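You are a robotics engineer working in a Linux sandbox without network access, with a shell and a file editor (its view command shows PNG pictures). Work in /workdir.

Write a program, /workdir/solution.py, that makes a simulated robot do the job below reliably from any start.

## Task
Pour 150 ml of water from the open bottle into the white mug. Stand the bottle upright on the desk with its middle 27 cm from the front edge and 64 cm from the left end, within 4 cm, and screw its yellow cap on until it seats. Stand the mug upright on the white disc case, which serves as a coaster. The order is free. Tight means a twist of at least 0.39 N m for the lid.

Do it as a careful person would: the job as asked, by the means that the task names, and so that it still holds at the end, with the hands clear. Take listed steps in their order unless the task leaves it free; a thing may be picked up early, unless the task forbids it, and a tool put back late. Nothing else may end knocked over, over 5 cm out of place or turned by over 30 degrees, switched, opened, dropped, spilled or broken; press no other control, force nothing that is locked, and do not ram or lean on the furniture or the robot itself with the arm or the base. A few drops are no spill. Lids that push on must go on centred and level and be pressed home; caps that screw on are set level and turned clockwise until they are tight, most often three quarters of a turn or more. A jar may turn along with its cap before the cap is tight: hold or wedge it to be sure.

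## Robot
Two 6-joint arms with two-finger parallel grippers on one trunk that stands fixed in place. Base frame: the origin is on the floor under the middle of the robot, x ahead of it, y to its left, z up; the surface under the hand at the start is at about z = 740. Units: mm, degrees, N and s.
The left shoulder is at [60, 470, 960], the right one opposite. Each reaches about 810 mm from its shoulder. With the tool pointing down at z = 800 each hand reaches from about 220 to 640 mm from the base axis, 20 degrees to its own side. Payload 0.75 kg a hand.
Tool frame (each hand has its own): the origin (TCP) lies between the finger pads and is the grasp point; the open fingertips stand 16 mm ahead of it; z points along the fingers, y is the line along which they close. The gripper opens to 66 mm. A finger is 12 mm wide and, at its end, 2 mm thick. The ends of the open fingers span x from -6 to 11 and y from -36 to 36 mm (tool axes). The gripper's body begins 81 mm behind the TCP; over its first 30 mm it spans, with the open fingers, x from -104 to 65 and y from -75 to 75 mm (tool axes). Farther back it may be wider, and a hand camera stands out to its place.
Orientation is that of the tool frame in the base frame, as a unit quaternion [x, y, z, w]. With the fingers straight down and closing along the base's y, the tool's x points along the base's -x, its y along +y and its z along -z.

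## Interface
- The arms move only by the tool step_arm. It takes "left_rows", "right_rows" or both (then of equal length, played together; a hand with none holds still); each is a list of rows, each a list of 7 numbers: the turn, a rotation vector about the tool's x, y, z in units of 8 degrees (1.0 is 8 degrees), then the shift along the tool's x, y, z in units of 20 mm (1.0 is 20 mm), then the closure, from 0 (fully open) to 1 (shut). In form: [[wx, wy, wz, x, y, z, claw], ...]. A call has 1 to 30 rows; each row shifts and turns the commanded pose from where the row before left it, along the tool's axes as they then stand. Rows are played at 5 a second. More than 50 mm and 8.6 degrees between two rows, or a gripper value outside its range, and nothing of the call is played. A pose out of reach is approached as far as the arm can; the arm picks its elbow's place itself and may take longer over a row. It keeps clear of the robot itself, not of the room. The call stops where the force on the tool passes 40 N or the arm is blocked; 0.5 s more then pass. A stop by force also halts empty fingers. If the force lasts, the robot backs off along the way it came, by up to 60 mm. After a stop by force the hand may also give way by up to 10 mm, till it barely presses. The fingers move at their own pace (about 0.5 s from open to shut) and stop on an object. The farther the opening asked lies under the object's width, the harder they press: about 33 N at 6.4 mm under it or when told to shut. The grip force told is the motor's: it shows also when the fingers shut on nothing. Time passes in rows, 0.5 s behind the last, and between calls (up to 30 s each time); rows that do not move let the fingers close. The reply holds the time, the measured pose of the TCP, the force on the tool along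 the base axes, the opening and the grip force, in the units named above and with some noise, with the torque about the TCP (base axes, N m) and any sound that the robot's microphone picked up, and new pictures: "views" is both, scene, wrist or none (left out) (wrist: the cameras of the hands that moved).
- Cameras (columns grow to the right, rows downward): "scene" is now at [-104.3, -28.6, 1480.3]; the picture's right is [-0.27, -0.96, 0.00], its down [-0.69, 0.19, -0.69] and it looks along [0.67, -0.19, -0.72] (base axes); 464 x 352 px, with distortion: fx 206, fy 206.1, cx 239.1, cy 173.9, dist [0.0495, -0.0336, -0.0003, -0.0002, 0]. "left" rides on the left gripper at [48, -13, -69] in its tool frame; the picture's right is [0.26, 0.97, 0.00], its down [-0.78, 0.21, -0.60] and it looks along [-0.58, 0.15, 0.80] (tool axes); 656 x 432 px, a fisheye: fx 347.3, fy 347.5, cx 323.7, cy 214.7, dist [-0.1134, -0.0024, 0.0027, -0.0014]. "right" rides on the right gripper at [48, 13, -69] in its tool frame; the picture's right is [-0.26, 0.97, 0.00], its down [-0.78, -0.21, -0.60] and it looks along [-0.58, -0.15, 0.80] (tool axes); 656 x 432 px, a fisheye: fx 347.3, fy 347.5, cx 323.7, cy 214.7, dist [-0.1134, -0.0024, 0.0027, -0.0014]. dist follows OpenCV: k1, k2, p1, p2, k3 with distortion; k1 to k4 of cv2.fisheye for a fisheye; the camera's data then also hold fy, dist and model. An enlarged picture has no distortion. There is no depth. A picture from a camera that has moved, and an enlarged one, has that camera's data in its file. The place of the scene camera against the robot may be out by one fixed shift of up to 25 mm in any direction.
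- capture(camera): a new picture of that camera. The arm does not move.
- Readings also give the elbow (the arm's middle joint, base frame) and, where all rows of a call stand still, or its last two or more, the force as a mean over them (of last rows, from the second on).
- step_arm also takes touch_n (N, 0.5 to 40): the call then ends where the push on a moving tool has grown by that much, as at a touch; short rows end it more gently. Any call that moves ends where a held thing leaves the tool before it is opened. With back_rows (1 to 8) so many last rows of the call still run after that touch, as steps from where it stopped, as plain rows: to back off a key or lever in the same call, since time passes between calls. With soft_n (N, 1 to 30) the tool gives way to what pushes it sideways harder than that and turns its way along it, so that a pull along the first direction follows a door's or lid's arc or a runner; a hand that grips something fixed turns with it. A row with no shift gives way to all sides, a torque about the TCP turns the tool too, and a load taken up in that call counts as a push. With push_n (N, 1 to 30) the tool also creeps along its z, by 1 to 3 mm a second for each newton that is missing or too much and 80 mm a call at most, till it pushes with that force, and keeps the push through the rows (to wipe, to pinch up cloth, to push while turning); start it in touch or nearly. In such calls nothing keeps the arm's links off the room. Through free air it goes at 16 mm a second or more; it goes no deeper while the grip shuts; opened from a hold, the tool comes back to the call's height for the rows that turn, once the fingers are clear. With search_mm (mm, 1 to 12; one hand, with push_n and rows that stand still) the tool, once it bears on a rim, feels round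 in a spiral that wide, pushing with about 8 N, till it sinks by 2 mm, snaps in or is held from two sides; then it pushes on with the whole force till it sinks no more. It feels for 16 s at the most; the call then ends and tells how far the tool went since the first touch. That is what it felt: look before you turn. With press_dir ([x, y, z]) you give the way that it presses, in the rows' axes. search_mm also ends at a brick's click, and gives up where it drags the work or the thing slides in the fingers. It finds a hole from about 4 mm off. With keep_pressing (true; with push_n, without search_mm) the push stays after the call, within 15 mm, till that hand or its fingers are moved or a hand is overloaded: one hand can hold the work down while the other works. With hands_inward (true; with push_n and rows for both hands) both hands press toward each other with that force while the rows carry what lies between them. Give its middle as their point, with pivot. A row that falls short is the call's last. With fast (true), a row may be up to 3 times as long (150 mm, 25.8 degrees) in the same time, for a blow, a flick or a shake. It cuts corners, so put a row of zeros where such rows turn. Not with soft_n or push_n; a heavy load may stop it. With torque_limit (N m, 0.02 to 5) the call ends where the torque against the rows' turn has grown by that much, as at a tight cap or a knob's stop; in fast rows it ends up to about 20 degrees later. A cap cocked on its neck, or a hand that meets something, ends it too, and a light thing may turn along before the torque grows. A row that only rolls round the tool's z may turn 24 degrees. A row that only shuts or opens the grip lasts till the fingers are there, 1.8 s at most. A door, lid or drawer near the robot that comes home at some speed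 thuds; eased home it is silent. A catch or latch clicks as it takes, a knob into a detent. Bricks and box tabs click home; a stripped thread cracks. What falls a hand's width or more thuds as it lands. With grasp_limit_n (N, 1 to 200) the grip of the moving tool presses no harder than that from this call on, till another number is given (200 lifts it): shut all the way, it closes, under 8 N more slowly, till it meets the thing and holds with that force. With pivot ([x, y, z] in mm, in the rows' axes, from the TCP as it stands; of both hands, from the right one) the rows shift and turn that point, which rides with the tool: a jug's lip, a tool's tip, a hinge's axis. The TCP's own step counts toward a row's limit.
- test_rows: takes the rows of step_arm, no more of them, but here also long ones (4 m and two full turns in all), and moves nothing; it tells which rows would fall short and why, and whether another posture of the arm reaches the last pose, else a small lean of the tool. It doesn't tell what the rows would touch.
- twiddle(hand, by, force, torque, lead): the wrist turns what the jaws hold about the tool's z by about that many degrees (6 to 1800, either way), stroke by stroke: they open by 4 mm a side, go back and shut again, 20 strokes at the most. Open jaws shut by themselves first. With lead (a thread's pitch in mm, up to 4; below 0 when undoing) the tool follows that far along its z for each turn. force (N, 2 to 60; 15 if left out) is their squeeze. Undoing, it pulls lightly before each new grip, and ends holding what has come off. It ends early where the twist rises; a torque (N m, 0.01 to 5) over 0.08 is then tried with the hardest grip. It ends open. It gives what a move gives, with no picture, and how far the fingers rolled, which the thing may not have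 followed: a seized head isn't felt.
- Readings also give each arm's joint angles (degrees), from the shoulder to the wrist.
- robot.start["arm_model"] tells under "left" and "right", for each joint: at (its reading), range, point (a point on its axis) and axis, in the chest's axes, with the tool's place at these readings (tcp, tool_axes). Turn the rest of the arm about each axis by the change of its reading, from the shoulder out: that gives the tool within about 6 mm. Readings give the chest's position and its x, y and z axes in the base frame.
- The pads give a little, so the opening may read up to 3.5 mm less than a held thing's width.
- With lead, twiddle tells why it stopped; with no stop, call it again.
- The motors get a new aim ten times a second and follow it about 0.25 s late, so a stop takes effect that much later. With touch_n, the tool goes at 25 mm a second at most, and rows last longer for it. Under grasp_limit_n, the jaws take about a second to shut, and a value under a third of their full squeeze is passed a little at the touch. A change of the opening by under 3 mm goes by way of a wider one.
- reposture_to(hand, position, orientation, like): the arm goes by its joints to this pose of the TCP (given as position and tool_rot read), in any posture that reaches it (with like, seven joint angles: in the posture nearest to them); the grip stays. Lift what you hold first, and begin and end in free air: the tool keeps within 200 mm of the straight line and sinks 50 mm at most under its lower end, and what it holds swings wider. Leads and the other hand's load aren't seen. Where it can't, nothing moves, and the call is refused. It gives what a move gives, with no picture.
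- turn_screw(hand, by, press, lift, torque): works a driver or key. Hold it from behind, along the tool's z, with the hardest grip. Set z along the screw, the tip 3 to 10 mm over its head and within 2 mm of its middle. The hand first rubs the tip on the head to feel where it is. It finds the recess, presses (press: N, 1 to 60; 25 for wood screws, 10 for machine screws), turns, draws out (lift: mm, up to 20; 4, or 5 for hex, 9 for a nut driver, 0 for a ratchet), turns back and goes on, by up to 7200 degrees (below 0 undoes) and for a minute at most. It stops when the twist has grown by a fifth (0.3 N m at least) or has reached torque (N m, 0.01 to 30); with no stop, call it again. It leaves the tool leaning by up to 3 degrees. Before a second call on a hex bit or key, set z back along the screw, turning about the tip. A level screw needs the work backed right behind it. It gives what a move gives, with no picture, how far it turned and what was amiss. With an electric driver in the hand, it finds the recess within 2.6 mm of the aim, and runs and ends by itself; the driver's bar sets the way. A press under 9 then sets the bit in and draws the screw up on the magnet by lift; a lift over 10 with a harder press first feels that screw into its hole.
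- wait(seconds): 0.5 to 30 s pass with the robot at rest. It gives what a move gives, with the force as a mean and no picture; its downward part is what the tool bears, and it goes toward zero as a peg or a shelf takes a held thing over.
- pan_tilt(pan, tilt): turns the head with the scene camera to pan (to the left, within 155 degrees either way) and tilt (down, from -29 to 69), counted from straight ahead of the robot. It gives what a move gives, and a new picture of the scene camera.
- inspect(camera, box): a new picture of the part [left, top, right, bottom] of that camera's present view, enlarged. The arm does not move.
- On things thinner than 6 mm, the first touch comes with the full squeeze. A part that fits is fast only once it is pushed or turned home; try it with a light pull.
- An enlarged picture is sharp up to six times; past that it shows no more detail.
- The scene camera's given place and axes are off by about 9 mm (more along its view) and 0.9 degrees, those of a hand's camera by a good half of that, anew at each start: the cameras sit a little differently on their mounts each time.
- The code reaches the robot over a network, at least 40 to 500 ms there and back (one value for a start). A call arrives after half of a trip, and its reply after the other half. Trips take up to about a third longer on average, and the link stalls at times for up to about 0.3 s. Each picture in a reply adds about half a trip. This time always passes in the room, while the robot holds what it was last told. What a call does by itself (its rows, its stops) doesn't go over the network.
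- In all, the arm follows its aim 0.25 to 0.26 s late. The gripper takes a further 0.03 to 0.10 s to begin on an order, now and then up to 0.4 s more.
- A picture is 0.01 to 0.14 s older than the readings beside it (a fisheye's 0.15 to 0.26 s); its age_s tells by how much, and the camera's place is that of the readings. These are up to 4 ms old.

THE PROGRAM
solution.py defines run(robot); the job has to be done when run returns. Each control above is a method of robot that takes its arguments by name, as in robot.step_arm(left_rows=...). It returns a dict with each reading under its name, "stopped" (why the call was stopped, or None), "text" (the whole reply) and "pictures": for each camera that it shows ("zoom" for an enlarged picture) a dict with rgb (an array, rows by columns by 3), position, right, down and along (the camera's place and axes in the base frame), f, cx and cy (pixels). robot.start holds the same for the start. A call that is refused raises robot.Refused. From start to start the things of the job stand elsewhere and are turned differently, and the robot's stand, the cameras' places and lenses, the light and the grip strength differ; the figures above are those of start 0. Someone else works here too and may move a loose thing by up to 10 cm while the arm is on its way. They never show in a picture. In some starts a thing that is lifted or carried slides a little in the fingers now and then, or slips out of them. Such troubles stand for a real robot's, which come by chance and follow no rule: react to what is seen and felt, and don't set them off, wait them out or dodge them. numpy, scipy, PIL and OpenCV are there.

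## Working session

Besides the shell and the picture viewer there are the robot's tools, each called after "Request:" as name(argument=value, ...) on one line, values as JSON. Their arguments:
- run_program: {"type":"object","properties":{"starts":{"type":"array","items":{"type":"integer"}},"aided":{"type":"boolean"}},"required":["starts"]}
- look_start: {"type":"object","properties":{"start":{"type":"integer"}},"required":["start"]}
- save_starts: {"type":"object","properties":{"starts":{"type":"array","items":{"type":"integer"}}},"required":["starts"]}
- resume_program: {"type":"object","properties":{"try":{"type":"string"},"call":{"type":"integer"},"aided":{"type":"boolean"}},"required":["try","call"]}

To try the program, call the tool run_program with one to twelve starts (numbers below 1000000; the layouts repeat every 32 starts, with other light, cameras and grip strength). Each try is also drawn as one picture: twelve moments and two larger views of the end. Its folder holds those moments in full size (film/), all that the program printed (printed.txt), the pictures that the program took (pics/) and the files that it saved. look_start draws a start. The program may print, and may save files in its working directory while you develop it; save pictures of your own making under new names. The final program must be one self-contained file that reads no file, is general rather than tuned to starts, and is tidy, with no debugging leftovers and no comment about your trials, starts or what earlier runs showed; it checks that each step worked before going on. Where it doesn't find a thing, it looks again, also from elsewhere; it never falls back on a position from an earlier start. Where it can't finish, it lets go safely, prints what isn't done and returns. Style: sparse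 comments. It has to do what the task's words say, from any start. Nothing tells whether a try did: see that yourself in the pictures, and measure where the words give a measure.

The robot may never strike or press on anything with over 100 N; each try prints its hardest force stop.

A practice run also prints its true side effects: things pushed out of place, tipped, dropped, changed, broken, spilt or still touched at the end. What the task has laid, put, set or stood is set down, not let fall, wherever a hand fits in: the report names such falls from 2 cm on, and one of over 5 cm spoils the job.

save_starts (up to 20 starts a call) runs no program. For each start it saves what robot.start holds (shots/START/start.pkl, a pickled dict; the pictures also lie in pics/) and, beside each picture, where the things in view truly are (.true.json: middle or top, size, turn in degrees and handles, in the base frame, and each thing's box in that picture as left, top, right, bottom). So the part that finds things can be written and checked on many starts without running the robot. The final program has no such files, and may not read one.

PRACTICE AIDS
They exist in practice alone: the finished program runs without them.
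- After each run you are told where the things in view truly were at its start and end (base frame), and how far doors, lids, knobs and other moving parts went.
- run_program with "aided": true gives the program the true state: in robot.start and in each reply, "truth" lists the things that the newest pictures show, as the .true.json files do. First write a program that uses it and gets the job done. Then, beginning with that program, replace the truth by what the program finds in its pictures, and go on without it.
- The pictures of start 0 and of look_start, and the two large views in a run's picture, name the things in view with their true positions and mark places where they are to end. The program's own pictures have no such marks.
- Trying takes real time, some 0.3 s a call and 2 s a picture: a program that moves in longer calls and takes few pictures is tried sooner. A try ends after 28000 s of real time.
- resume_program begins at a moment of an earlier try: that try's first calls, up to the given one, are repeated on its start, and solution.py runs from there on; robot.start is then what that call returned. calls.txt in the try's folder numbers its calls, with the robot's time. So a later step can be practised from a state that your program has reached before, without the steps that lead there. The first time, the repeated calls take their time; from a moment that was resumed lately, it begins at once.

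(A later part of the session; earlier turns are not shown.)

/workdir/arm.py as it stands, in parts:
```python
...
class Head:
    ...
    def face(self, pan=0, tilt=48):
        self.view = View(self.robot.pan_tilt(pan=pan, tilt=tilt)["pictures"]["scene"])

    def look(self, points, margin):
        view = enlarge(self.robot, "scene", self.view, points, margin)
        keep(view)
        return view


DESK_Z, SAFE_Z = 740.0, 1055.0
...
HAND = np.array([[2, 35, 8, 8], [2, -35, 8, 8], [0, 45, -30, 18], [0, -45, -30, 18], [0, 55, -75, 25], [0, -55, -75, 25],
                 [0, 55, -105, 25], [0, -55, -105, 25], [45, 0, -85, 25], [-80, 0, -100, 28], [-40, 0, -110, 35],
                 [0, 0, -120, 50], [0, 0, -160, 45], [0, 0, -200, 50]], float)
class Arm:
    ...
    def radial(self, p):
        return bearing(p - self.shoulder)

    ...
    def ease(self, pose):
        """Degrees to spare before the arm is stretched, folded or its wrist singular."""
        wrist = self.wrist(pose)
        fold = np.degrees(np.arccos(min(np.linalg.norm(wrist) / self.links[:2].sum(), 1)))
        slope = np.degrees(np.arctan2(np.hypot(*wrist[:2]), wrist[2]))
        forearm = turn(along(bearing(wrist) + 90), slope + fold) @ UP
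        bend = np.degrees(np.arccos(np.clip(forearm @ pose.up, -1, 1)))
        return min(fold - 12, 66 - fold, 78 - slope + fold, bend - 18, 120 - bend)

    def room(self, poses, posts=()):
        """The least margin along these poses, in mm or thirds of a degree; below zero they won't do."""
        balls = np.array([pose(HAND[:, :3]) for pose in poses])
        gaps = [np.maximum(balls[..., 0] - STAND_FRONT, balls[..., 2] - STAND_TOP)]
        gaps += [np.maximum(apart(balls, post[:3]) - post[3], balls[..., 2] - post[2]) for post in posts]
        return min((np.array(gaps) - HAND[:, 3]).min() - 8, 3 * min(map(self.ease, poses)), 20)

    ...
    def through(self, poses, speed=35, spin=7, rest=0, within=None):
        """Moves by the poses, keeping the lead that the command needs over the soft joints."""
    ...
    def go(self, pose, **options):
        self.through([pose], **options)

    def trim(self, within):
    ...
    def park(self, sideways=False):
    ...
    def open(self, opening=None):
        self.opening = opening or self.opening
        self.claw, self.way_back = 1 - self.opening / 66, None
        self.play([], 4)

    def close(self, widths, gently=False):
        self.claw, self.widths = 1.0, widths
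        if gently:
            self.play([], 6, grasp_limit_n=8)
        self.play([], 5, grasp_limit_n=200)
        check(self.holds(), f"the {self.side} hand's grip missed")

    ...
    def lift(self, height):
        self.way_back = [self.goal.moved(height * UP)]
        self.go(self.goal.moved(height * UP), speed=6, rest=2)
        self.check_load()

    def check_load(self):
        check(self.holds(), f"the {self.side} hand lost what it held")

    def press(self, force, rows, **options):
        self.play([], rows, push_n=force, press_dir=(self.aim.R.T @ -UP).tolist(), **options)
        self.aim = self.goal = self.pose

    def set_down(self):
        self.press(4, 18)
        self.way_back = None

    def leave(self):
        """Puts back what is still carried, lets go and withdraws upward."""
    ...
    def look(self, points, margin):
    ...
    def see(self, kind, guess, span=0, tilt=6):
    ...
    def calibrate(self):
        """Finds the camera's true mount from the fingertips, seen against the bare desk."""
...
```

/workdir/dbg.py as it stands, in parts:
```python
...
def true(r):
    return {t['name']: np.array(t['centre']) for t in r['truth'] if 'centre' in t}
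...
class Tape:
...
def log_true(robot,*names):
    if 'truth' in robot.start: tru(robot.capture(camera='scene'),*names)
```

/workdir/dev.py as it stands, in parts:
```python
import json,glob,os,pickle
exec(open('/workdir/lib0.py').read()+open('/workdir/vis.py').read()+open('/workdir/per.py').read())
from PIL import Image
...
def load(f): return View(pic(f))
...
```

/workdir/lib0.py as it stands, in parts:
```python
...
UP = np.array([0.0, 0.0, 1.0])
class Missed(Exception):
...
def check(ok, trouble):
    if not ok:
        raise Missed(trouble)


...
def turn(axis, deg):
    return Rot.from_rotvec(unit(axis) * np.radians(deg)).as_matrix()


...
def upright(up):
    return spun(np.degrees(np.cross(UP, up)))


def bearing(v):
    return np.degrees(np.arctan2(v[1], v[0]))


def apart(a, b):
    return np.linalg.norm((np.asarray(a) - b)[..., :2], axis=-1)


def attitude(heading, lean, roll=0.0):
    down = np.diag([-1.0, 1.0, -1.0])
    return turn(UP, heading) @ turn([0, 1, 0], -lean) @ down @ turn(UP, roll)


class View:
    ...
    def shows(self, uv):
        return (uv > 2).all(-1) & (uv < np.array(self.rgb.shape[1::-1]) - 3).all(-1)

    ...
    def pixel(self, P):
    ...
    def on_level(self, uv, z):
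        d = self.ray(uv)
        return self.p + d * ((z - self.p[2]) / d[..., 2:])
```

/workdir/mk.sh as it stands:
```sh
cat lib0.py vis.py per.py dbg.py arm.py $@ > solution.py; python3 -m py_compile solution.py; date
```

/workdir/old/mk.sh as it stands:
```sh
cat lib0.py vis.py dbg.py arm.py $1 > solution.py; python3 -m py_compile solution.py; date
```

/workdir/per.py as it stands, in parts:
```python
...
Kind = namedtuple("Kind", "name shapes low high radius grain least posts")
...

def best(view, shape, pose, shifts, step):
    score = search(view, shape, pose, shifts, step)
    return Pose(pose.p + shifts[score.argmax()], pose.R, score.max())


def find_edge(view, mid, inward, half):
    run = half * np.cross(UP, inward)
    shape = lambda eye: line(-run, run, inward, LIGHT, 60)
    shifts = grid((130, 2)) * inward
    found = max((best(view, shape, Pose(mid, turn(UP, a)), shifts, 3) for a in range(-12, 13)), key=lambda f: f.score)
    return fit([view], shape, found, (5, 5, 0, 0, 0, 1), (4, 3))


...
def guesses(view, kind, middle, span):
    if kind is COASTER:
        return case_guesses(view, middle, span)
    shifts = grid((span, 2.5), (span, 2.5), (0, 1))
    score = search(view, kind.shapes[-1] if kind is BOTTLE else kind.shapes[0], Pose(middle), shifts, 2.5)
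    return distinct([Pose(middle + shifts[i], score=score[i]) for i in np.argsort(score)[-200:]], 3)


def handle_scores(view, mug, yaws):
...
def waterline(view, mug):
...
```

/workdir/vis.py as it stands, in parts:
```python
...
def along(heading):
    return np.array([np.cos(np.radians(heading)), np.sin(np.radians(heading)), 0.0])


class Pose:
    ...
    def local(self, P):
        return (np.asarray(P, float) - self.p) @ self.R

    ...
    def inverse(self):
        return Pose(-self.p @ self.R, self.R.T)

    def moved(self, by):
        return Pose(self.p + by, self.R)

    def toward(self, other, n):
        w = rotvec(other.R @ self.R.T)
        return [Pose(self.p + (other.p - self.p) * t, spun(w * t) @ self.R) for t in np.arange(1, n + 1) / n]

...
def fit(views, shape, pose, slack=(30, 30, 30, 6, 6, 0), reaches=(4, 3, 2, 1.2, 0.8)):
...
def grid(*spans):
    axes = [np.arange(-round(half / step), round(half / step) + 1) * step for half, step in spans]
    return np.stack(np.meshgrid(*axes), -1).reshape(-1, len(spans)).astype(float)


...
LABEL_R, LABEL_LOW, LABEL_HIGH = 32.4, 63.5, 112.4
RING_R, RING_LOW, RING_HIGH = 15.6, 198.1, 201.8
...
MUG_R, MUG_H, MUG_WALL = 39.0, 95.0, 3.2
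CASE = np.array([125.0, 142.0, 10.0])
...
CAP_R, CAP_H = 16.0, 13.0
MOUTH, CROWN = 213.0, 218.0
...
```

```bash
cd /workdir; cat > job.py <<'E'


FROM_FRONT, FROM_LEFT = 270.0, 640.0
LEVEL = 4.5 + 150e3 / (np.pi * (MUG_R - MUG_WALL) ** 2)
TIGHT = 0.39
GRIP_Z, CARRY = 95.0, 25.0
BOTTLE_WIDTH, WALL_WIDTH, CAP_WIDTH = (48, 65), (1.5, 14), (22, 35)


def side_hold(bottle, heading, back=0.0, z=GRIP_Z, lean=80):
    plumb = upright(bottle.up)
    R = plumb @ attitude(heading, lean)
    return Pose(bottle.p + plumb @ (z * UP - back * along(heading)) - 2.5 * R[:, 0], R)


def side_way(bottle, heading):
    high = SAFE_Z - DESK_Z
    return [side_hold(bottle, heading, *stage)
            for stage in ((100, high, 90), (95, 115), (60, 165), (0, 165), (0, GRIP_Z), (0, high, 90))]


def rim_hold(mug, heading, side, lean, depth=20):
    plumb = upright(mug.up)
    run = depth * np.tan(np.radians(lean + 15))
    sag = 35 - np.sqrt(35 ** 2 - (min(run, 55) / 2 + 4) ** 2)
    tip = (MUG_H - depth) * UP + side * (37 - sag / 2) * along(heading + 90) + (min(run, 55) / 2 - 3) * along(heading)
    R = plumb @ attitude(heading, lean)
    return Pose(mug.p + plumb @ tip - R @ [7.5, 0, 16], R)


def top_hold(top, up, heading, above=0.0):
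    return Pose(top + (6 + above) * up, upright(up) @ attitude(heading, 0))


def route(start, end, centre, gap=145):
    """Points from start to end that bend round the centre."""
    a, r = bearing(start - centre), np.maximum([apart(start, centre), apart(end, centre)], gap)
    sweep = (bearing(end - centre) - a + 180) % 360 - 180
    bow = [centre + np.interp(t, [0, 1], r) * along(a + t * sweep) for t in np.linspace(0, 1, 6)]
    return [np.array([*p[:2], start[2]]) for p in bow + [end]]


class Hold:
    """How the bottle sits in a hand."""

    def __init__(self, arm, bottle, heading):
        self.arm, self.heading = arm, heading
        self.plumb = turn(UP, -heading) @ upright(bottle.up) @ turn(UP, heading)
        self.inside = arm.pose.inverse() * Pose(bottle.p, turn(UP, heading) @ self.plumb)

    def tool(self, waist, heading, tilt=0.0):
        R = turn(UP, heading) @ turn([1, 0, 0], tilt) @ self.plumb
        return Pose(waist + self.arm.bias - GRIP_Z * R[:, 2], R) * self.inside.inverse()

    def bottle(self):
        return (self.arm.pose * self.inside).moved(-self.arm.bias)

    def renew(self):
        self.arm.check_load()
        bottle = self.arm.see(BOTTLE, self.arm.pose * self.inside)
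        self.inside = self.arm.pose.inverse() * bottle


class Job:
    def __init__(self, robot):
        self.robot, self.head = robot, Head(robot)
        self.arms = self.left, self.right = Arm(robot, "left"), Arm(robot, "right")
        self.desk, self.goal = DESK_Z, None
        self.at = {}
        self.level = 0.0

    # Places are kept as the scene camera sees them; arm.bias carries them over to an arm.

    def settle(self, kind, found, eye):
        def onto(z):
            middle = found((kind.low + kind.high) / 2 * UP)
            return Pose(eye + (middle - eye) * (z + (kind.low + kind.high) / 2 - eye[2]) / (middle[2] - eye[2])
                        - (kind.low + kind.high) / 2 * UP, found.R, found.score)
        raised = onto(self.desk + CASE[2])
        if kind is MUG and COASTER in self.at and apart(raised.p, self.at[COASTER].p) < CASE[0] / 2:
            return raised
        return onto(self.desk)

    def spot(self, kind, guess, span=0):
        view = self.head.look(guess([kind.low * UP, kind.high * UP]), kind.radius + span + 15)
        if span:
            guess = best(view, kind.shapes[-1], guess, grid((span, 1.5), (span, 1.5), (0, 1)), 1.5)
        found = fit([view], kind.shapes[-1], guess, (30, 30, 30, 0.5, 0.5, 3 * (kind is COASTER)))
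        log('   spot', kind.name, found.p, found.score)
        if kind is MUG:
            yaws = np.arange(0, 360, 4)
            found.R = turn(UP, yaws[handle_scores(view, Pose(found.p), yaws).argmax()])
        self.seen_z = found.p[2]
        return self.settle(kind, found, view.p)

    def overview(self, eye, span):
        middle = np.array([470, -50, self.desk])
        return eye.look(middle + grid((span - 40, span - 40), (span, span), (0, 1)), 20), middle

    def scan(self, kind, view, middle, span):
        found = Pose(middle)
        for guess in guesses(view, kind, middle, span):
            found = max(found, self.spot(kind, guess), key=lambda f: f.score)
            if found.score > kind.sure:
                break
        return found

    def find(self, *kinds, needed=True):
        missing = list(kinds)
        for pan, span in ((0, 260), (-25, 320), (25, 320))[:3 if needed else 1]:
            if pan:
                self.head.face(pan)
            view, middle = self.overview(self.head, span)
            for kind in list(missing):
                found = self.scan(kind, view, middle, span)
                if found.score > kind.least:
                    self.at[kind] = found
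                    missing.remove(kind)
            if pan:
                self.head.face()
            if not missing:
                return True
        if needed:
            for kind in missing:
                self.find_by_hand(kind)
        return needed

    def find_by_hand(self, kind):
        for arm in self.arms:
            arm.park()
            arm.go(Pose([300, 190 * arm.outward - 50, SAFE_Z + 40], attitude(-35 * arm.outward, 0)), rest=5)
            view, middle = self.overview(arm, 260)
            fits = [fit([view], kind.shapes[-1], guess, (30, 30, 30, 5, 5, 3 * (kind is COASTER)))
                    for guess in guesses(view, kind, middle + arm.bias, 260)]
            found = max(fits, key=lambda f: f.score)
            arm.park()
            if found.score > kind.least:
                self.at[kind] = Pose([*(found.p - arm.bias)[:2], self.desk], found.R)
                return
        raise Missed(f"the {kind.name} is nowhere to be seen")

    def recheck(self, *kinds):
        """Stops the step if one of these has been moved; an arm may hide it, so it has to show elsewhere."""
        for kind in kinds:
            found = self.spot(kind, self.at[kind])
            if found.score < kind.sure:
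                view, middle = self.overview(self.head, 260)
                found = self.scan(kind, view, self.at[kind].p, 130)
            if found.score > kind.sure and apart(found.p, self.at[kind].p) > 12:
                self.at[kind] = found
                raise Missed(f"the {kind.name} has been moved")

    def posts(self, arm, *kinds):
        return [np.r_[self.at[kind]([x, 0, top]) + arm.bias, r] for kind in kinds for x, top, r in kind.posts]

    def measure_desk(self):
        self.head.face()
        self.find(BOTTLE, MUG)
        heights = []
        for kind in (BOTTLE, MUG):
            self.spot(kind, self.at[kind])
            heights.append(self.seen_z)
        self.desk = np.clip(np.mean(heights), DESK_Z - 35, DESK_Z + 35)
        for arm in self.arms:
            arm.bias = (DESK_Z - self.desk) * UP
        self.find(BOTTLE, MUG, CAP)
        end, end_gap = self.desk_edge([430, 520], along(-90), 130, ((0, 48), (20, 48)))
        front, front_gap = self.desk_edge([130, -1050], along(0), 220, ((-45, 40), (-55, 42)))
        self.goal = self.at[CAP].p + (FROM_FRONT - front_gap) * front + (FROM_LEFT - end_gap) * end
        log('desk', self.desk, 'goal', self.goal, 'from cap', self.goal - self.at[CAP].p)

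    def desk_edge(self, near, inward, half, glances):
        """The edge's inward direction and its distance from the cap, both taken in one pose of the head."""
        middle, run = np.array([*near, self.desk]), half * np.cross(UP, inward)
        for glance in glances:
            self.head.face(*glance)
            cap = self.spot(CAP, self.at[CAP], 40)
            view = self.head.look([middle + a * run + b * inward for a, b in product((1, -1), (130, -130))], 10)
            edge = find_edge(view, middle, inward, half)
            self.head.face()
            if edge.score > 0.5 and cap.score > CAP.least:
                return inward, edge.local(cap.p) @ inward
        raise Missed("an edge of the desk isn't seen")

    def side_heading(self, arm, place, others, stages=slice(None)):
        bottle, posts = Pose(place + arm.bias), self.posts(arm, *others)
        room, heading = max((arm.room(side_way(bottle, arm.radial(bottle.p) + a)[stages], posts) - abs(a) / 20,
                             arm.radial(bottle.p) + a) for a in range(-50, 51, 10))
        return heading if room > 0 else None

    def take_bottle(self, arm, others=(MUG,)):
        heading = self.side_heading(arm, self.at[BOTTLE].p, others)
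        check(heading is not None, f"the {arm.side} hand has no way to the bottle")
        bottle = Pose(self.at[BOTTLE].p + arm.bias)
        high, low = side_way(bottle, heading)[:2]
        arm.park(sideways=True)
        arm.open(66)
        arm.go(high)
        self.recheck(BOTTLE, MUG)
        arm.go(low, speed=25, rest=5)
        bottle = arm.see(BOTTLE, bottle, 40)
        arm.go(side_hold(bottle, heading, 60, 110), speed=10, within=4)
        bottle = arm.see(BOTTLE, bottle, 6)
        # The label fills the open jaws, so they go round the taper and slide down from there.
        arm.through([side_hold(bottle, heading, 60, 170), side_hold(bottle, heading, 0, 170)], speed=8, within=3)
        arm.go(side_hold(bottle, heading, 0, 138), speed=4, within=2)
        bottle = arm.see(BOTTLE, bottle)
        arm.go(side_hold(bottle, heading), speed=4, within=2)
        arm.close(BOTTLE_WIDTH, gently=True)
        held = arm.see(BOTTLE, bottle)
        found = self.spot(BOTTLE, self.at[BOTTLE], 30)
        arm.bias = held.p - (found if found.score > BOTTLE.least else self.at[BOTTLE]).p
        log('bias', arm.side, arm.bias); log_true(self.robot, 'bottle')
        return Hold(arm, Pose(held.p, bottle.R), heading)

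    def carry(self, hold, place, heading=None):
        arm = hold.arm
        if heading is None:
            heading = self.side_heading(arm, place, (MUG,), slice(4, None))
        if arm.way_back is None:
            arm.lift(CARRY)
            hold.renew()
        start = np.array([*hold.bottle().p[:2], self.desk + GRIP_Z + CARRY])
        points = route(start, place, self.at[MUG].p)
        headings = np.linspace(hold.heading, heading, len(points))
        arm.through([hold.tool(p, h) for p, h in zip(points, headings)], speed=12, spin=4, rest=3)
        hold.heading = heading
        hold.renew()
        log_true(self.robot, 'bottle')

    def put_bottle(self, hold, place):
        self.carry(hold, place)
        hold.arm.go(hold.tool(place + (GRIP_Z + 15) * UP, hold.heading), speed=5, within=5)
        hold.arm.set_down()
        hold.arm.leave()
        log_true(self.robot, 'bottle')

    def free_place(self, gaps, suits=lambda place: True):
        places = self.goal + grid((220, 10), (220, 10), (0, 1))
        places = places[(places[:, 0] < self.goal[0] + 45) & (places[:, 1] > self.goal[1] - 25)]
        for place in places[np.argsort(apart(places, self.goal))]:
            if (all(apart(place, self.at[kind].p) > gap for kind, gap in gaps.items() if kind in self.at)
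                    and self.side_heading(self.right, place, (MUG,), slice(4, None)) is not None and suits(place)):
                log('place', place, place - self.goal)
                return place
        raise Missed("there is no free place for the bottle")

    def plan_pinch(self):
        arm = self.left
        mug, seat = Pose(self.at[MUG].p + arm.bias), Pose(self.at[COASTER](CASE[2] * UP) + arm.bias)
        if apart(np.linspace(mug.p, seat.p, 12), self.at[BOTTLE].p + arm.bias).min() < 130:
            return None
        bottle, handle = self.posts(arm, BOTTLE), self.posts(arm, MUG)[1:]
        plans = []
        for lean, side, a, b in product((15, 25, 35, 45, 52), (1, -1), range(-60, 61, 10), (-15, 0, 15)):
            first, last = arm.radial(mug.p) + a, arm.radial(seat.p) + b
            view = Pose(mug.p - 85 * along(first) + 205 * UP, attitude(first, 5))
            pick, put = rim_hold(mug, first, side, lean), rim_hold(seat, last, side, lean)
            room = arm.room([put, put.moved(70 * UP)], bottle)
            if room > 0:
                room = min(room, arm.room([pick], handle), arm.room([pick.moved(CARRY * UP)] + pick.toward(put, 4), bottle),
                           arm.room([view] + view.toward(pick.moved(50 * UP), 4), bottle))
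            plans.append((room - lean / 10 - (abs(a) + abs(b)) / 25, room, view, first, last, side, lean))
        plan = max((p for p in plans if p[1] > 0), key=lambda p: p[0], default=None)
        log('pinch', plan and (plan[1], plan[3:]))
        return plan and plan[2:]

    def mug_seated(self):
        return COASTER in self.at and apart(self.at[MUG].p, self.at[COASTER].p) < 22

    def seat_mug(self):
        if not self.mug_seated():
            self.find(COASTER, needed=False)
        self.find(BOTTLE, MUG)
        if self.mug_seated():
            return
        plan = COASTER in self.at and self.plan_pinch()
        if not plan:
            self.find(CAP, needed=False)
            place = self.free_place({MUG: 175, COASTER: 175, CAP: 85})
            self.put_bottle(self.take_bottle(self.right), place)
            self.find(COASTER, BOTTLE, MUG)
            plan = self.plan_pinch()
            check(plan, "the left hand has no way to the mug")
        view, first, last, side, lean = plan
        arm, mug = self.left, Pose(self.at[MUG].p + self.left.bias)
        arm.park()
        arm.open(44)
        arm.through([Pose([*view.p[:2], SAFE_Z], view.R)])
        self.recheck(BOTTLE)
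        arm.go(view, speed=25, rest=5)
        mug = arm.see(MUG, mug, 45)
        arm.go(rim_hold(mug, first, side, lean).moved(50 * UP), speed=15, spin=5, within=3)
        mug = arm.see(MUG, mug, 10)
        arm.go(rim_hold(mug, first, side, lean), speed=6, within=3)
        arm.close(WALL_WIDTH)
        log_true(self.robot, 'mug')
        self.recheck(MUG, COASTER)
        pick, spin = arm.goal, turn(UP, last - first)
        put = Pose(mug.p + self.at[COASTER](CASE[2] * UP) - self.at[MUG].p + spin @ (pick.p - mug.p), spin @ pick.R)
        height = put.p[2] - pick.p[2] + 20
        arm.lift(height)
        if arm.pose.p[2] < pick.p[2] + 20:
            arm.trim(4)
        log_true(self.robot, 'mug')
        arm.go(put.moved(20 * UP), speed=10, spin=3, within=4)
        arm.check_load()
        log_true(self.robot, 'mug')
        arm.set_down()
        arm.leave()
        log_true(self.robot, 'mug')
        self.find(MUG)
        self.recheck(COASTER)
        check(self.mug_seated(), "the mug isn't on the middle of the case")

    def workable(self, place, margin):
        above = top_hold(place + self.right.bias + CROWN * UP, UP, self.right.radial(place), 35)
        return self.right.room([above]) > margin and self.side_heading(self.left, place, (MUG,)) is not None

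    def station(self):
        return self.free_place({MUG: 160, CAP: 160}, lambda place: self.workable(place, 8))

    def watch_pour(self, hold):
        """Where the bottle's ring is against where it should be, and the water's level in the mug, if it shows."""
        hold.arm.check_load()
        guess, mug = hold.bottle(), self.at[MUG]
        view = self.head.look([guess(LABEL_LOW * UP), guess(MOUTH * UP), mug(MUG_H * UP)], 45)
        bottle = best(view, bottle_shape, guess, grid((36, 1.5), (36, 1.5), (0, 1)), 1.5)
        bottle = fit([view], bottle_shape, bottle, (10, 10, 10, 4, 4, 0), (6, 4, 3, 2, 1.2, 0.8))
        ring = view.on_level(view.pixel(bottle(RING_LOW * UP)), guess(RING_LOW * UP)[2])
        rim = fit([view], mug_shape, mug, (10, 10, 10, 0.5, 0.5, 0))
        level, score = waterline(view, rim)
        log('watch', bottle.score, 'ring off', ring - guess(RING_LOW * UP), 'free', bottle(RING_LOW * UP) - guess(RING_LOW * UP), 'tilt', float(np.degrees(np.arccos(guess.up[2]))), float(np.degrees(np.arccos(bottle.up[2]))), 'rim', rim.score, rim.p - mug.p, 'level', level, score); log_true(self.robot, 'bottle', 'mug')
        check(rim.score > 0.3 and apart(rim(MUG_H * UP), mug(MUG_H * UP)) < 15, "the mug has been moved")
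        check(bottle.score > 0.15, "the bottle isn't seen over the mug")
        return ring - guess(RING_LOW * UP), level if score > 0.35 else None

    def pour(self):
        if self.level > LEVEL - 4:
            return
        self.find(BOTTLE, MUG, CAP)
        station, arm, mug = self.station(), self.right, self.at[MUG].p
        heading = bearing(mug - self.head.view.p) + 40
        hold = self.take_bottle(arm)
        self.carry(hold, mug + 150 * along(heading + 90), heading)
        self.recheck(MUG)
        drift = np.zeros(3)

        def poised(tilt):
            reach = np.interp(tilt, [45, 70], [150, 124])
            return hold.tool(mug - drift + reach * along(heading + 90) + (MUG_H + 32) * UP, heading, tilt)

        arm.through([poised(tilt) for tilt in (0, 25, 45, 58)], speed=8, spin=3, within=6)
        tilt, last = 58, None
        while tilt < 92:
            seen, level = self.watch_pour(hold)
            if apart(seen, drift) > (3 if tilt < 74 else 8):
                drift = seen
            if level is None:
                step, rest = (6, 2) if tilt < 70 else (2, 5) if tilt < 76 else (1, 12)
                if last is not None:
                    step, rest = 0.3, 5
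            elif level > LEVEL - 1.2:
                self.level = level
                break
            else:
                step, rest, last = 0.5 * (last is not None and level - last < 0.8), 4, level
                self.level = level
            tilt += step
            arm.go(poised(tilt), speed=4, spin=1.5, rest=rest, within=5 if step > 2 else None)
        arm.go(poised(70), spin=5, rest=5)
        self.level = self.watch_pour(hold)[1] or self.level
        arm.through([poised(tilt) for tilt in (45, 25, 0)], speed=8, spin=3)
        hold.renew()
        self.put_bottle(hold, station)
        self.gauge()
        check(self.level > LEVEL - 4, "there is too little water in the mug")

    def gauge(self):
        view = self.head.look([self.at[MUG](MUG_H * UP)], 55)
        level, score = waterline(view, fit([view], mug_shape, self.at[MUG], (10, 10, 10, 0.5, 0.5, 0)))
        log('gauge', level, score)
        if score > 0.35:
            self.level = level

    def take_top(self, kind, thing, heading, span):
        """Closes the right hand on the cap from above."""
        arm = self.right
        for above, within in ((75, 5), (35, 2), (15, 1.5)) if span > 10 else ((25, 2),):
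            arm.go(top_hold(thing(kind.high * UP), thing.up, heading, above), speed=15 if above > 50 else 5, within=within)
            thing, span = arm.see(kind, thing, span, 3), 5
        arm.go(top_hold(thing(kind.high * UP), thing.up, heading, 1), speed=3, within=1.5)
        arm.close(CAP_WIDTH)
        return thing

    def hover(self, place, heading):
        self.right.park()
        self.right.open(48)
        self.right.go(Pose([*(place + self.right.bias)[:2], SAFE_Z - 15], attitude(heading, 0)))

    def set_cap(self, hold):
        arm = self.right
        cap = Pose(self.at[CAP].p + arm.bias)
        other = self.left.pose(HAND[:, :3]) - self.left.bias + arm.bias
        posts = self.posts(arm, BOTTLE, MUG) + list(np.c_[other + np.outer(HAND[:, 3], UP), HAND[:, 3]])
        room, heading = max((arm.room([top_hold(cap(CAP_H * UP), UP, arm.radial(cap.p) + a)], posts) - abs(a) / 20,
                             arm.radial(cap.p) + a) for a in range(-120, 121, 30))
        check(room > -6, "the right hand has no way to the cap")
        self.hover(self.at[CAP].p, heading)
        self.recheck(CAP)
        cap = self.take_top(CAP, cap, heading, 40)
        up = cap.up
        log_true(self.robot, 'lid')
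        arm.lift(CARRY)
        inside = arm.pose.local(arm.see(CAP, arm.pose * Pose([0, 0, CAP_H + 7], turn([1, 0, 0], 180)), 6).p)
        neck = Pose(self.at[BOTTLE].p + arm.bias, upright(up))
        R = upright(up) @ attitude(arm.radial(neck.p), 0)

        def over(gap):
            return Pose(neck((MOUTH + gap) * UP) - R @ inside, R)

        arm.through([Pose([*arm.goal.p[:2], over(40).p[2]], arm.goal.R), over(35)], speed=18, within=5)
        for gap, span, within in ((18, 25, 2), (5, 5, 1)):
            arm.check_load()
            neck = arm.see(NECK, neck, span, 1)
            arm.go(over(gap), speed=3, within=within)
            log_true(self.robot, 'lid', 'bottle')
        neck = arm.see(NECK, neck, 4, 1)
        if apart(arm.pose(inside), neck(MOUTH * UP)) > 1.5:
            arm.go(over(4), speed=3, within=1)
        arm.press(8, 5, search_mm=4)
        sunk = neck(MOUTH * UP)[2] - arm.pose(inside)[2]
        log('sunk', sunk); log_true(self.robot, 'lid', 'bottle')
        check(sunk > 3, "the cap doesn't go onto the neck")
        arm.open()
        return neck

    def screw(self, neck):
        arm, turned = self.right, 0
        for _ in range(4):
            arm.open()
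            arm.go(arm.goal.moved(25 * UP), speed=5)
            back = -155 - arm.roll
            arm.through([Pose(arm.goal.p, arm.goal.R @ turn(UP, a)) for a in np.linspace(0, back, 4)[1:]], spin=20)
            neck = self.take_top(TOP, neck, bearing(-arm.goal.R[:, 0]), 8)
            free, twists = None, []
            while arm.roll < 150:
                step = 15 if twists and twists[-1] > free + 0.1 else 25
                arm.go(Pose(arm.goal.p, arm.goal.R @ turn(UP, step)), spin=5)
                arm.check_load()
                turned += step
                twists.append(-arm.twist)
                free = min(twists[0], 0.15)
                log('twist', turned, twists[-1]); log_true(self.robot, 'lid', 'bottle')
                if len(twists) > 1 and min(twists[-2:]) - free > TIGHT:
                    check(turned > 150, "the cap jams early")
                    return
        raise Missed("the cap doesn't get tight")

    def close_bottle(self):
        self.find(BOTTLE, MUG)
        loose = self.spot(TOP, self.at[BOTTLE]).score < TOP.sure
        if loose:
            self.find(CAP)
        place = self.at[BOTTLE].p
        if not self.workable(place, 0) or loose and apart(place, self.at[CAP].p) < 145:
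            station = self.station()
            self.put_bottle(self.take_bottle(self.right), station)
            self.find(BOTTLE)
        hold = self.take_bottle(self.left)
        if loose:
            neck = self.set_cap(hold)
        else:
            heading = self.right.radial(self.at[BOTTLE].p)
            self.hover(self.at[BOTTLE].p, heading)
            neck = self.take_top(TOP, Pose(self.at[BOTTLE].p + self.right.bias), heading, 25)
        self.screw(neck)
        self.right.leave()
        self.left.leave()
        log_true(self.robot, 'lid', 'bottle')

    def stand_bottle(self):
        arm = self.right
        self.find(BOTTLE, MUG)
        start = self.at[BOTTLE].p
        if apart(start, self.goal) < 18:
            return
        heading = arm.radial(start)
        self.hover(start, heading)
        self.recheck(BOTTLE)
        bottle = self.take_top(TOP, Pose(start + arm.bias), heading, 25)
        grip = arm.goal
        arm.lift(CARRY)
        arm.through([grip.moved(p - start + CARRY * UP) for p in route(start, self.goal, self.at[MUG].p)], speed=10, rest=2)
        arm.go(arm.goal.moved(-10 * UP), speed=4, within=4)
        arm.check_load()
        log_true(self.robot, 'lid', 'bottle')
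        arm.set_down()
        arm.leave()
        self.find(BOTTLE)
        check(apart(self.at[BOTTLE].p, self.goal) < 18, "the bottle stands off its place")

    def set_up(self):
        for arm in self.arms:
            arm.calibrate()
        self.measure_desk()

    def let_go(self):
        for arm in (self.right, self.left):
            for _ in range(3):
                try:
                    arm.leave()
                    break
                except (Missed, self.robot.Refused) as trouble:
                    print(f"withdrawing the {arm.side} hand: {trouble}")
                    arm.way_back = None

    def attempt(self, step):
        for _ in range(TRIES):
            try:
                log('=====', step.__name__)
                step()
                return True
            except (Missed, self.robot.Refused) as trouble:
                print(f"{step.__name__}: {trouble}")
                log('MISSED', trouble); log_true(self.robot, 'lid', 'bottle', 'mug')
                self.let_go()
        return False


TRIES = 2


def run(robot):
    robot = Tape(robot, *TAPE)
    job = Job(robot)
    steps = [(job.set_up, "finding the things"), (job.seat_mug, "standing the mug on the case"),
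             (job.pour, "pouring the water"), (job.close_bottle, "screwing the cap on"),
             (job.stand_bottle, "standing the bottle in its place")]
    for i, (step, _) in enumerate(steps):
        if not job.attempt(step):
            print("Not done:", "; ".join(what for _, what in steps[i:]))
            return
    print(f"Done, with about {(job.level - 4.5) * np.pi * (MUG_R - MUG_WALL) ** 2 / 1e3:.0f} ml in the mug.")
E
python3 - <<'E'
p=open('/workdir/per.py').read()
a=p.index('Kind = '); b=p.index('def best')
p=p[:a]+'''Kind = namedtuple("Kind", "name shapes low high radius grain least sure posts")
BOTTLE = Kind("bottle", (label_shape, bottle_shape), 60, 205, 35, 2.0, 0.3, 0.42, ((0, 150, 33), (0, 185, 26), (0, 220, 17)))
MUG = Kind("mug", (rim_shape, mug_shape), 0, 95, 45, 2.0, 0.4, 0.55, ((0, 95, 40), (50, 84, 9), (66, 80, 12)))
COASTER = Kind("disc case", (case_shape,), 0, 10, 95, 2.0, 0.42, 0.56, ())
CAP = Kind("cap", (cap_shape,), 0, 13, 22, 1.5, 0.48, 0.6, ((0, 13, 16),))
NECK = Kind("bottle's neck", (collar_shape,), 198, 202, 22, 0.8, 0.35, 0.5, ())
TOP = Kind("cap on the bottle", (crown_shape,), 198, 218, 22, 1.5, 0.4, 0.6, ())


'''+p[b:]
open('/workdir/per.py','w').write(p)
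E
echo "TAPE=()" >> dbg.py
cat > t16.py <<'E'
import sys,time,pickle,json
exec(''.join(open(f).read() for f in ('lib0.py','vis.py','per.py','dbg.py','arm.py','job.py')))
def log(*a): pass
class R: pass
for s in range(32):
    r=R(); r.start=pickle.load(open(f'shots/{s}/start.pkl','rb'))
    T={}
    for c in ['scene','left','right']:
        for t in json.load(open(f'shots/{s}/pics/000_{c}.true.json'))['things']: T[t['name']]=t
    j=Job(r); C=np.array(T['sealed white disc case']['centre'])-5*UP; off=C-[540,0,740]
    m=T['mug']; z=lambda p: np.array([p[0],p[1],740.])
    j.at={COASTER:Pose(C),MUG:Pose(z(m['centre']-19*along(m['yaw'])),turn(UP,m['yaw'])),BOTTLE:Pose(z(T['water bottle']['centre'])),CAP:Pose(off+[310,-200,740])}
    j.goal=off+[390,-120,740]; t0=time.time()
    f=lambda p: p and (round(p[1]-j.left.radial(j.at[MUG].p)),round(p[2]-j.left.radial(C)),*p[3:])
    h=lambda a,p,*k: (lambda x: x if x is None else round(x-a.radial(p)))(j.side_heading(a,p,(MUG,),*k))
    o=f'{s} off {off[:2]} '
    p=j.plan_pinch()
    if not p:
        pl=j.free_place({MUG:175,COASTER:175,CAP:85}); o+=f'clear h {h(j.right,j.at[BOTTLE].p)} to {(pl-j.goal)[:2]} '; j.at[BOTTLE]=Pose(pl); p=j.plan_pinch()
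    o+=f'pinch {f(p)} '
    if p: j.at[MUG]=Pose(C+10*UP,turn(UP,m['yaw']+p[2]-p[1]))
    st=j.station(); o+=f'take h {h(j.right,j.at[BOTTLE].p)} station {(st-j.goal)[:2]} r {h(j.right,st,slice(4,None))} rfull {h(j.right,st)} l {h(j.left,st)} {time.time()-t0:.1f}s'
    print(o)
E
python3 t16.py
```

```text
0 off [0. 0.] pinch (20, 0, -1, 35) take h 40 station [ 0. 60.] r 0 rfull 30 l -10 0.3s
1 off [ 50. -50.] clear h 30 to [0. 0.] pinch None take h 40 station [-120.   80.] r 30 rfull 40 l -10 0.2s
2 off [0. 0.] pinch (60, 0, 1, 35) take h 30 station [ 0. 60.] r 0 rfull 30 l -10 0.3s
3 off [ 50. -50.] clear h 20 to [0. 0.] pinch None take h 40 station [-110.   80.] r 30 rfull 40 l -10 0.3s
4 off [0. 0.] clear h 30 to [0. 0.] pinch (-20, 0, 1, 35) take h 40 station [ 0. 60.] r 0 rfull 30 l -10 0.3s
5 off [ 0. 50.] clear h 10 to [0. 0.] pinch (-20, 0, 1, 25) take h 30 station [-100.   80.] r 20 rfull 30 l -40 0.5s
6 off [ 0. 50.] clear h 10 to [0. 0.] pinch (0, 0, 1, 25) take h 30 station [-100.   80.] r 20 rfull 30 l -30 0.5s
7 off [ 0. 50.] pinch (10, 0, -1, 25) take h 30 station [-100.   80.] r 20 rfull 30 l -30 0.5s
8 off [0. 0.] pinch (-20, 0, 1, 35) take h 50 station [ 0. 60.] r 0 rfull 30 l -10 0.3s
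9 off [  0. -50.] clear h 40 to [0. 0.] pinch (-60, 0, 1, 45) take h 50 station [ 0. 60.] r 10 rfull 40 l -10 0.2s
10 off [ 0. 50.] clear h 10 to [0. 0.] pinch (-20, 0, 1, 25) take h 30 station [-100.   80.] r 20 rfull 30 l -40 0.5s
11 off [0. 0.] pinch (-50, 15, 1, 35) take h 30 station [ 0. 60.] r 0 rfull 30 l -10 0.3s
12 off [0. 0.] clear h 30 to [0. 0.] pinch (-50, 0, -1, 35) take h 40 station [ 0. 60.] r 0 rfull 30 l -10 0.3s
13 off [0. 0.] clear h 20 to [0. 0.] pinch (20, 0, -1, 35) take h 40 station [ 0. 60.] r 0 rfull 30 l -10 0.3s
14 off [  0. -50.] clear h 30 to [0. 0.] pinch (-30, -15, -1, 45) take h 50 station [ 0. 60.] r 10 rfull 40 l -10 0.2s
15 off [0. 0.] pinch (20, 0, -1, 35) take h 30 station [ 0. 60.] r 0 rfull 30 l -10 0.3s
16 off [0. 0.] pinch (60, 0, 1, 35) take h 40 station [ 0. 60.] r 0 rfull 30 l -10 0.3s
17 off [0. 0.] clear h 30 to [0. 0.] pinch (30, 0, -1, 35) take h 40 station [ 0. 60.] r 0 rfull 30 l -10 0.3s
18 off [0. 0.] pinch (10, 0, -1, 35) take h 40 station [ 0. 60.] r 0 rfull 30 l -10 0.3s
19 off [0. 0.] clear h 30 to [0. 0.] pinch (-30, 0, -1, 35) take h 40 station [ 0. 60.] r 0 rfull 30 l -10 0.3s
20 off [ 0. 50.] pinch (-20, 0, -1, 25) take h 30 station [-100.   80.] r 20 rfull 30 l -40 0.5s
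21 off [  0. -50.] clear h 40 to [0. 0.] pinch (-60, 0, 1, 45) take h 50 station [ 0. 60.] r 10 rfull 40 l -10 0.2s
22 off [0. 0.] pinch (30, 0, 1, 35) take h 40 station [ 0. 60.] r 0 rfull 30 l -10 0.3s
23 off [0. 0.] pinch (-60, 0, 1, 35) take h 30 station [ 0. 60.] r 0 rfull 30 l -10 0.3s
24 off [0. 0.] clear h 30 to [0. 0.] pinch (-20, 0, 1, 35) take h 40 station [ 0. 60.] r 0 rfull 30 l -10 0.3s
25 off [  0. -50.] pinch (-30, -15, -1, 45) take h 40 station [ 0. 60.] r 10 rfull 40 l -10 0.2s
26 off [  0. -50.] pinch (40, 15, 1, 45) take h 40 station [ 0. 60.] r 10 rfull 40 l -10 0.2s
27 off [ 50. -50.] clear h 30 to [0. 0.] pinch None take h 40 station [30. 40.] r 0 rfull 30 l 20 0.2s
28 off [  0. -50.] clear h 40 to [0. 0.] pinch (-40, 0, 1, 45) take h 50 station [ 0. 60.] r 10 rfull 40 l -10 0.2s
29 off [ 0. 50.] pinch (0, 0, 1, 25) take h 20 station [-100.   80.] r 20 rfull 30 l -40 0.5s
30 off [0. 0.] clear h 30 to [0. 0.] pinch (-60, 0, -1, 35) take h 40 station [ 0. 60.] r 0 rfull 30 l -10 0.3s
31 off [  0. -50.] clear h 40 to [0. 0.] pinch (-60, -15, -1, 45) take h 50 station [ 0. 60.] r 10 rfull 40 l -10 0.3s
```

```bash
cd /workdir; python3 - <<'E'
def sub(f,a,b):
    s=open(f).read(); assert a in s,(f,a); open(f,'w').write(s.replace(a,b))
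sub('arm.py','bend - 18, 120 - bend)','(bend - 12) / 2, 120 - bend)')
sub('arm.py','3 * min(map(self.ease, poses))','5 * min(map(self.ease, poses))')
sub('arm.py','thirds of a degree','fifths of a degree')
sub('job.py','(15, 25, 35, 45, 52)','(15, 22, 30, 37, 44, 50, 54, 58)')
sub('job.py','GRIP_Z, CARRY = 95.0, 25.0','GRIP_Z, CARRY = 100.0, 25.0')
sub('job.py','[150, 124]','[146, 119]')
sub('job.py','(95, 115), (60, 165), (0, 165)','(95, 120), (60, 170), (0, 170)')
sub('job.py','heading, 60, 110)','heading, 60, 115)')
E
cat > ed.py <<'E'
def sub(f,a,b):
    s=open(f).read(); assert s.count(a)==1,(f,a,s.count(a)); open(f,'w').write(s.replace(a,b))
E
python3 t16.py | awk 'NR<=10 || NR==28'; sh mk.sh job.py
```

```text
0 off [0. 0.] pinch (0, -15, -1, 30) take h 40 station [ 0. 60.] r 0 rfull 30 l -10 0.5s
1 off [ 50. -50.] clear h 20 to [0. 0.] pinch (-20, -15, -1, 58) take h 40 station [ 0. 60.] r 0 rfull 30 l 0 0.3s
2 off [0. 0.] pinch (0, -15, -1, 30) take h 30 station [ 0. 60.] r 0 rfull 30 l -10 0.4s
3 off [ 50. -50.] pinch (20, 15, 1, 58) take h 10 station [ 0. 60.] r 0 rfull 30 l 0 0.2s
4 off [0. 0.] clear h 30 to [0. 0.] pinch (-20, 0, 1, 37) take h 40 station [ 0. 60.] r 0 rfull 30 l -10 0.5s
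5 off [ 0. 50.] clear h 10 to [0. 0.] pinch (0, -15, -1, 22) take h 30 station [-90.  80.] r 20 rfull 20 l -30 0.6s
6 off [ 0. 50.] clear h 10 to [0. 0.] pinch (0, 15, 1, 22) take h 30 station [-90.  80.] r 20 rfull 20 l -30 0.6s
7 off [ 0. 50.] pinch (0, -15, -1, 22) take h 20 station [-90.  80.] r 20 rfull 20 l -30 0.6s
8 off [0. 0.] pinch (-20, 0, 1, 37) take h 40 station [ 0. 60.] r 0 rfull 30 l -10 0.5s
9 off [  0. -50.] clear h 30 to [0. 0.] pinch (-60, 0, 1, 44) take h 40 station [ 0. 60.] r 0 rfull 30 l -10 0.4s
27 off [ 50. -50.] clear h 20 to [0. 0.] pinch (20, 15, 1, 58) take h 40 station [ 0. 60.] r 0 rfull 30 l 0 0.3s
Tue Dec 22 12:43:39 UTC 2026
```

Request:
run_program(starts=[2,1], aided=true)

```text
start 2: the program ran to its end; ended at 485 s after 271 calls; force stops 0; side effects: none; picture: runs/017_start2/film.png
truly, at the start (base frame, mm): water bottle middle [468.0, -143.0, 846.0], turned 125.0 degrees; mug middle [366.0, 63.0, 787.0], turned 162.0 degrees; left desk end top [465.0, -105.0, 740.0], turned -90.0 degrees; sealed white disc case middle [540.0, 0.0, 745.0], turned -90.0 degrees; lid middle [310.0, -200.0, 746.0], turned -90.0 degrees
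truly, at the end (base frame, mm): water bottle middle [357.0, -44.0, 846.0], turned 129.0 degrees; mug middle [535.0, -2.0, 798.0], turned 155.0 degrees; left desk end top [465.0, -105.0, 740.0], turned -90.0 degrees; sealed white disc case middle [542.0, -1.0, 745.0], turned -90.0 degrees; microfibre cloth middle [601.0, 329.0, 743.0], its own corners [[424.0, 487.0, 743.0], [445.0, 164.0, 744.0], [767.0, 178.0, 743.0], [747.0, 500.0, 745.0]], 100% lying open; keyboard middle [465.0, -450.0, 753.0], turned -88.0 degrees; lid middle [310.0, -200.0, 746.0], turned -90.0 degrees
truly, parts that move: monitor turns from 0 (shut) to -8 (open) degrees: 0 at the start, 0 to 0 on the way, 0 at the end
close_bottle: the right hand's camera lost sight of the cap
close_bottle: the right hand's camera lost sight of the cap
Not done: screwing the cap on; standing the bottle in its place

start 1: the program ran to its end; ended at 154 s after 120 calls; force stops 0; side effects: none; picture: runs/017_start1/film.png
truly, at the start (base frame, mm): water bottle middle [455.0, -94.0, 846.0], turned -3.0 degrees; mug middle [452.0, 26.0, 787.0], turned 88.0 degrees; left desk end top [515.0, -155.0, 740.0], turned -90.0 degrees; sealed white disc case middle [590.0, -50.0, 745.0], turned -90.0 degrees; lid middle [360.0, -250.0, 746.0], turned -90.0 degrees; sponge middle [638.0, -260.0, 756.0]
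truly, at the end (base frame, mm): water bottle middle [456.0, -170.0, 846.0], turned -60.0 degrees; mug middle [452.0, 26.0, 787.0], turned 88.0 degrees; sealed white disc case middle [590.0, -50.0, 745.0], turned -90.0 degrees; keyboard middle [515.0, -500.0, 753.0], turned -88.0 degrees; sponge middle [638.0, -260.0, 756.0]; lid middle [360.0, -250.0, 746.0], turned -90.0 degrees; black headphones middle [734.0, -400.0, 783.0], turned -90.0 degrees; snack bar middle [765.0, -272.0, 750.0], turned -6.0 degrees; grey headphones middle [749.0, -141.0, 783.0], turned -102.0 degrees
seat_mug: the left hand has no way to the mug
seat_mug: the left hand has no way to the mug
Not done: standing the mug on the case; pouring the water; screwing the cap on; standing the bottle in its place
```

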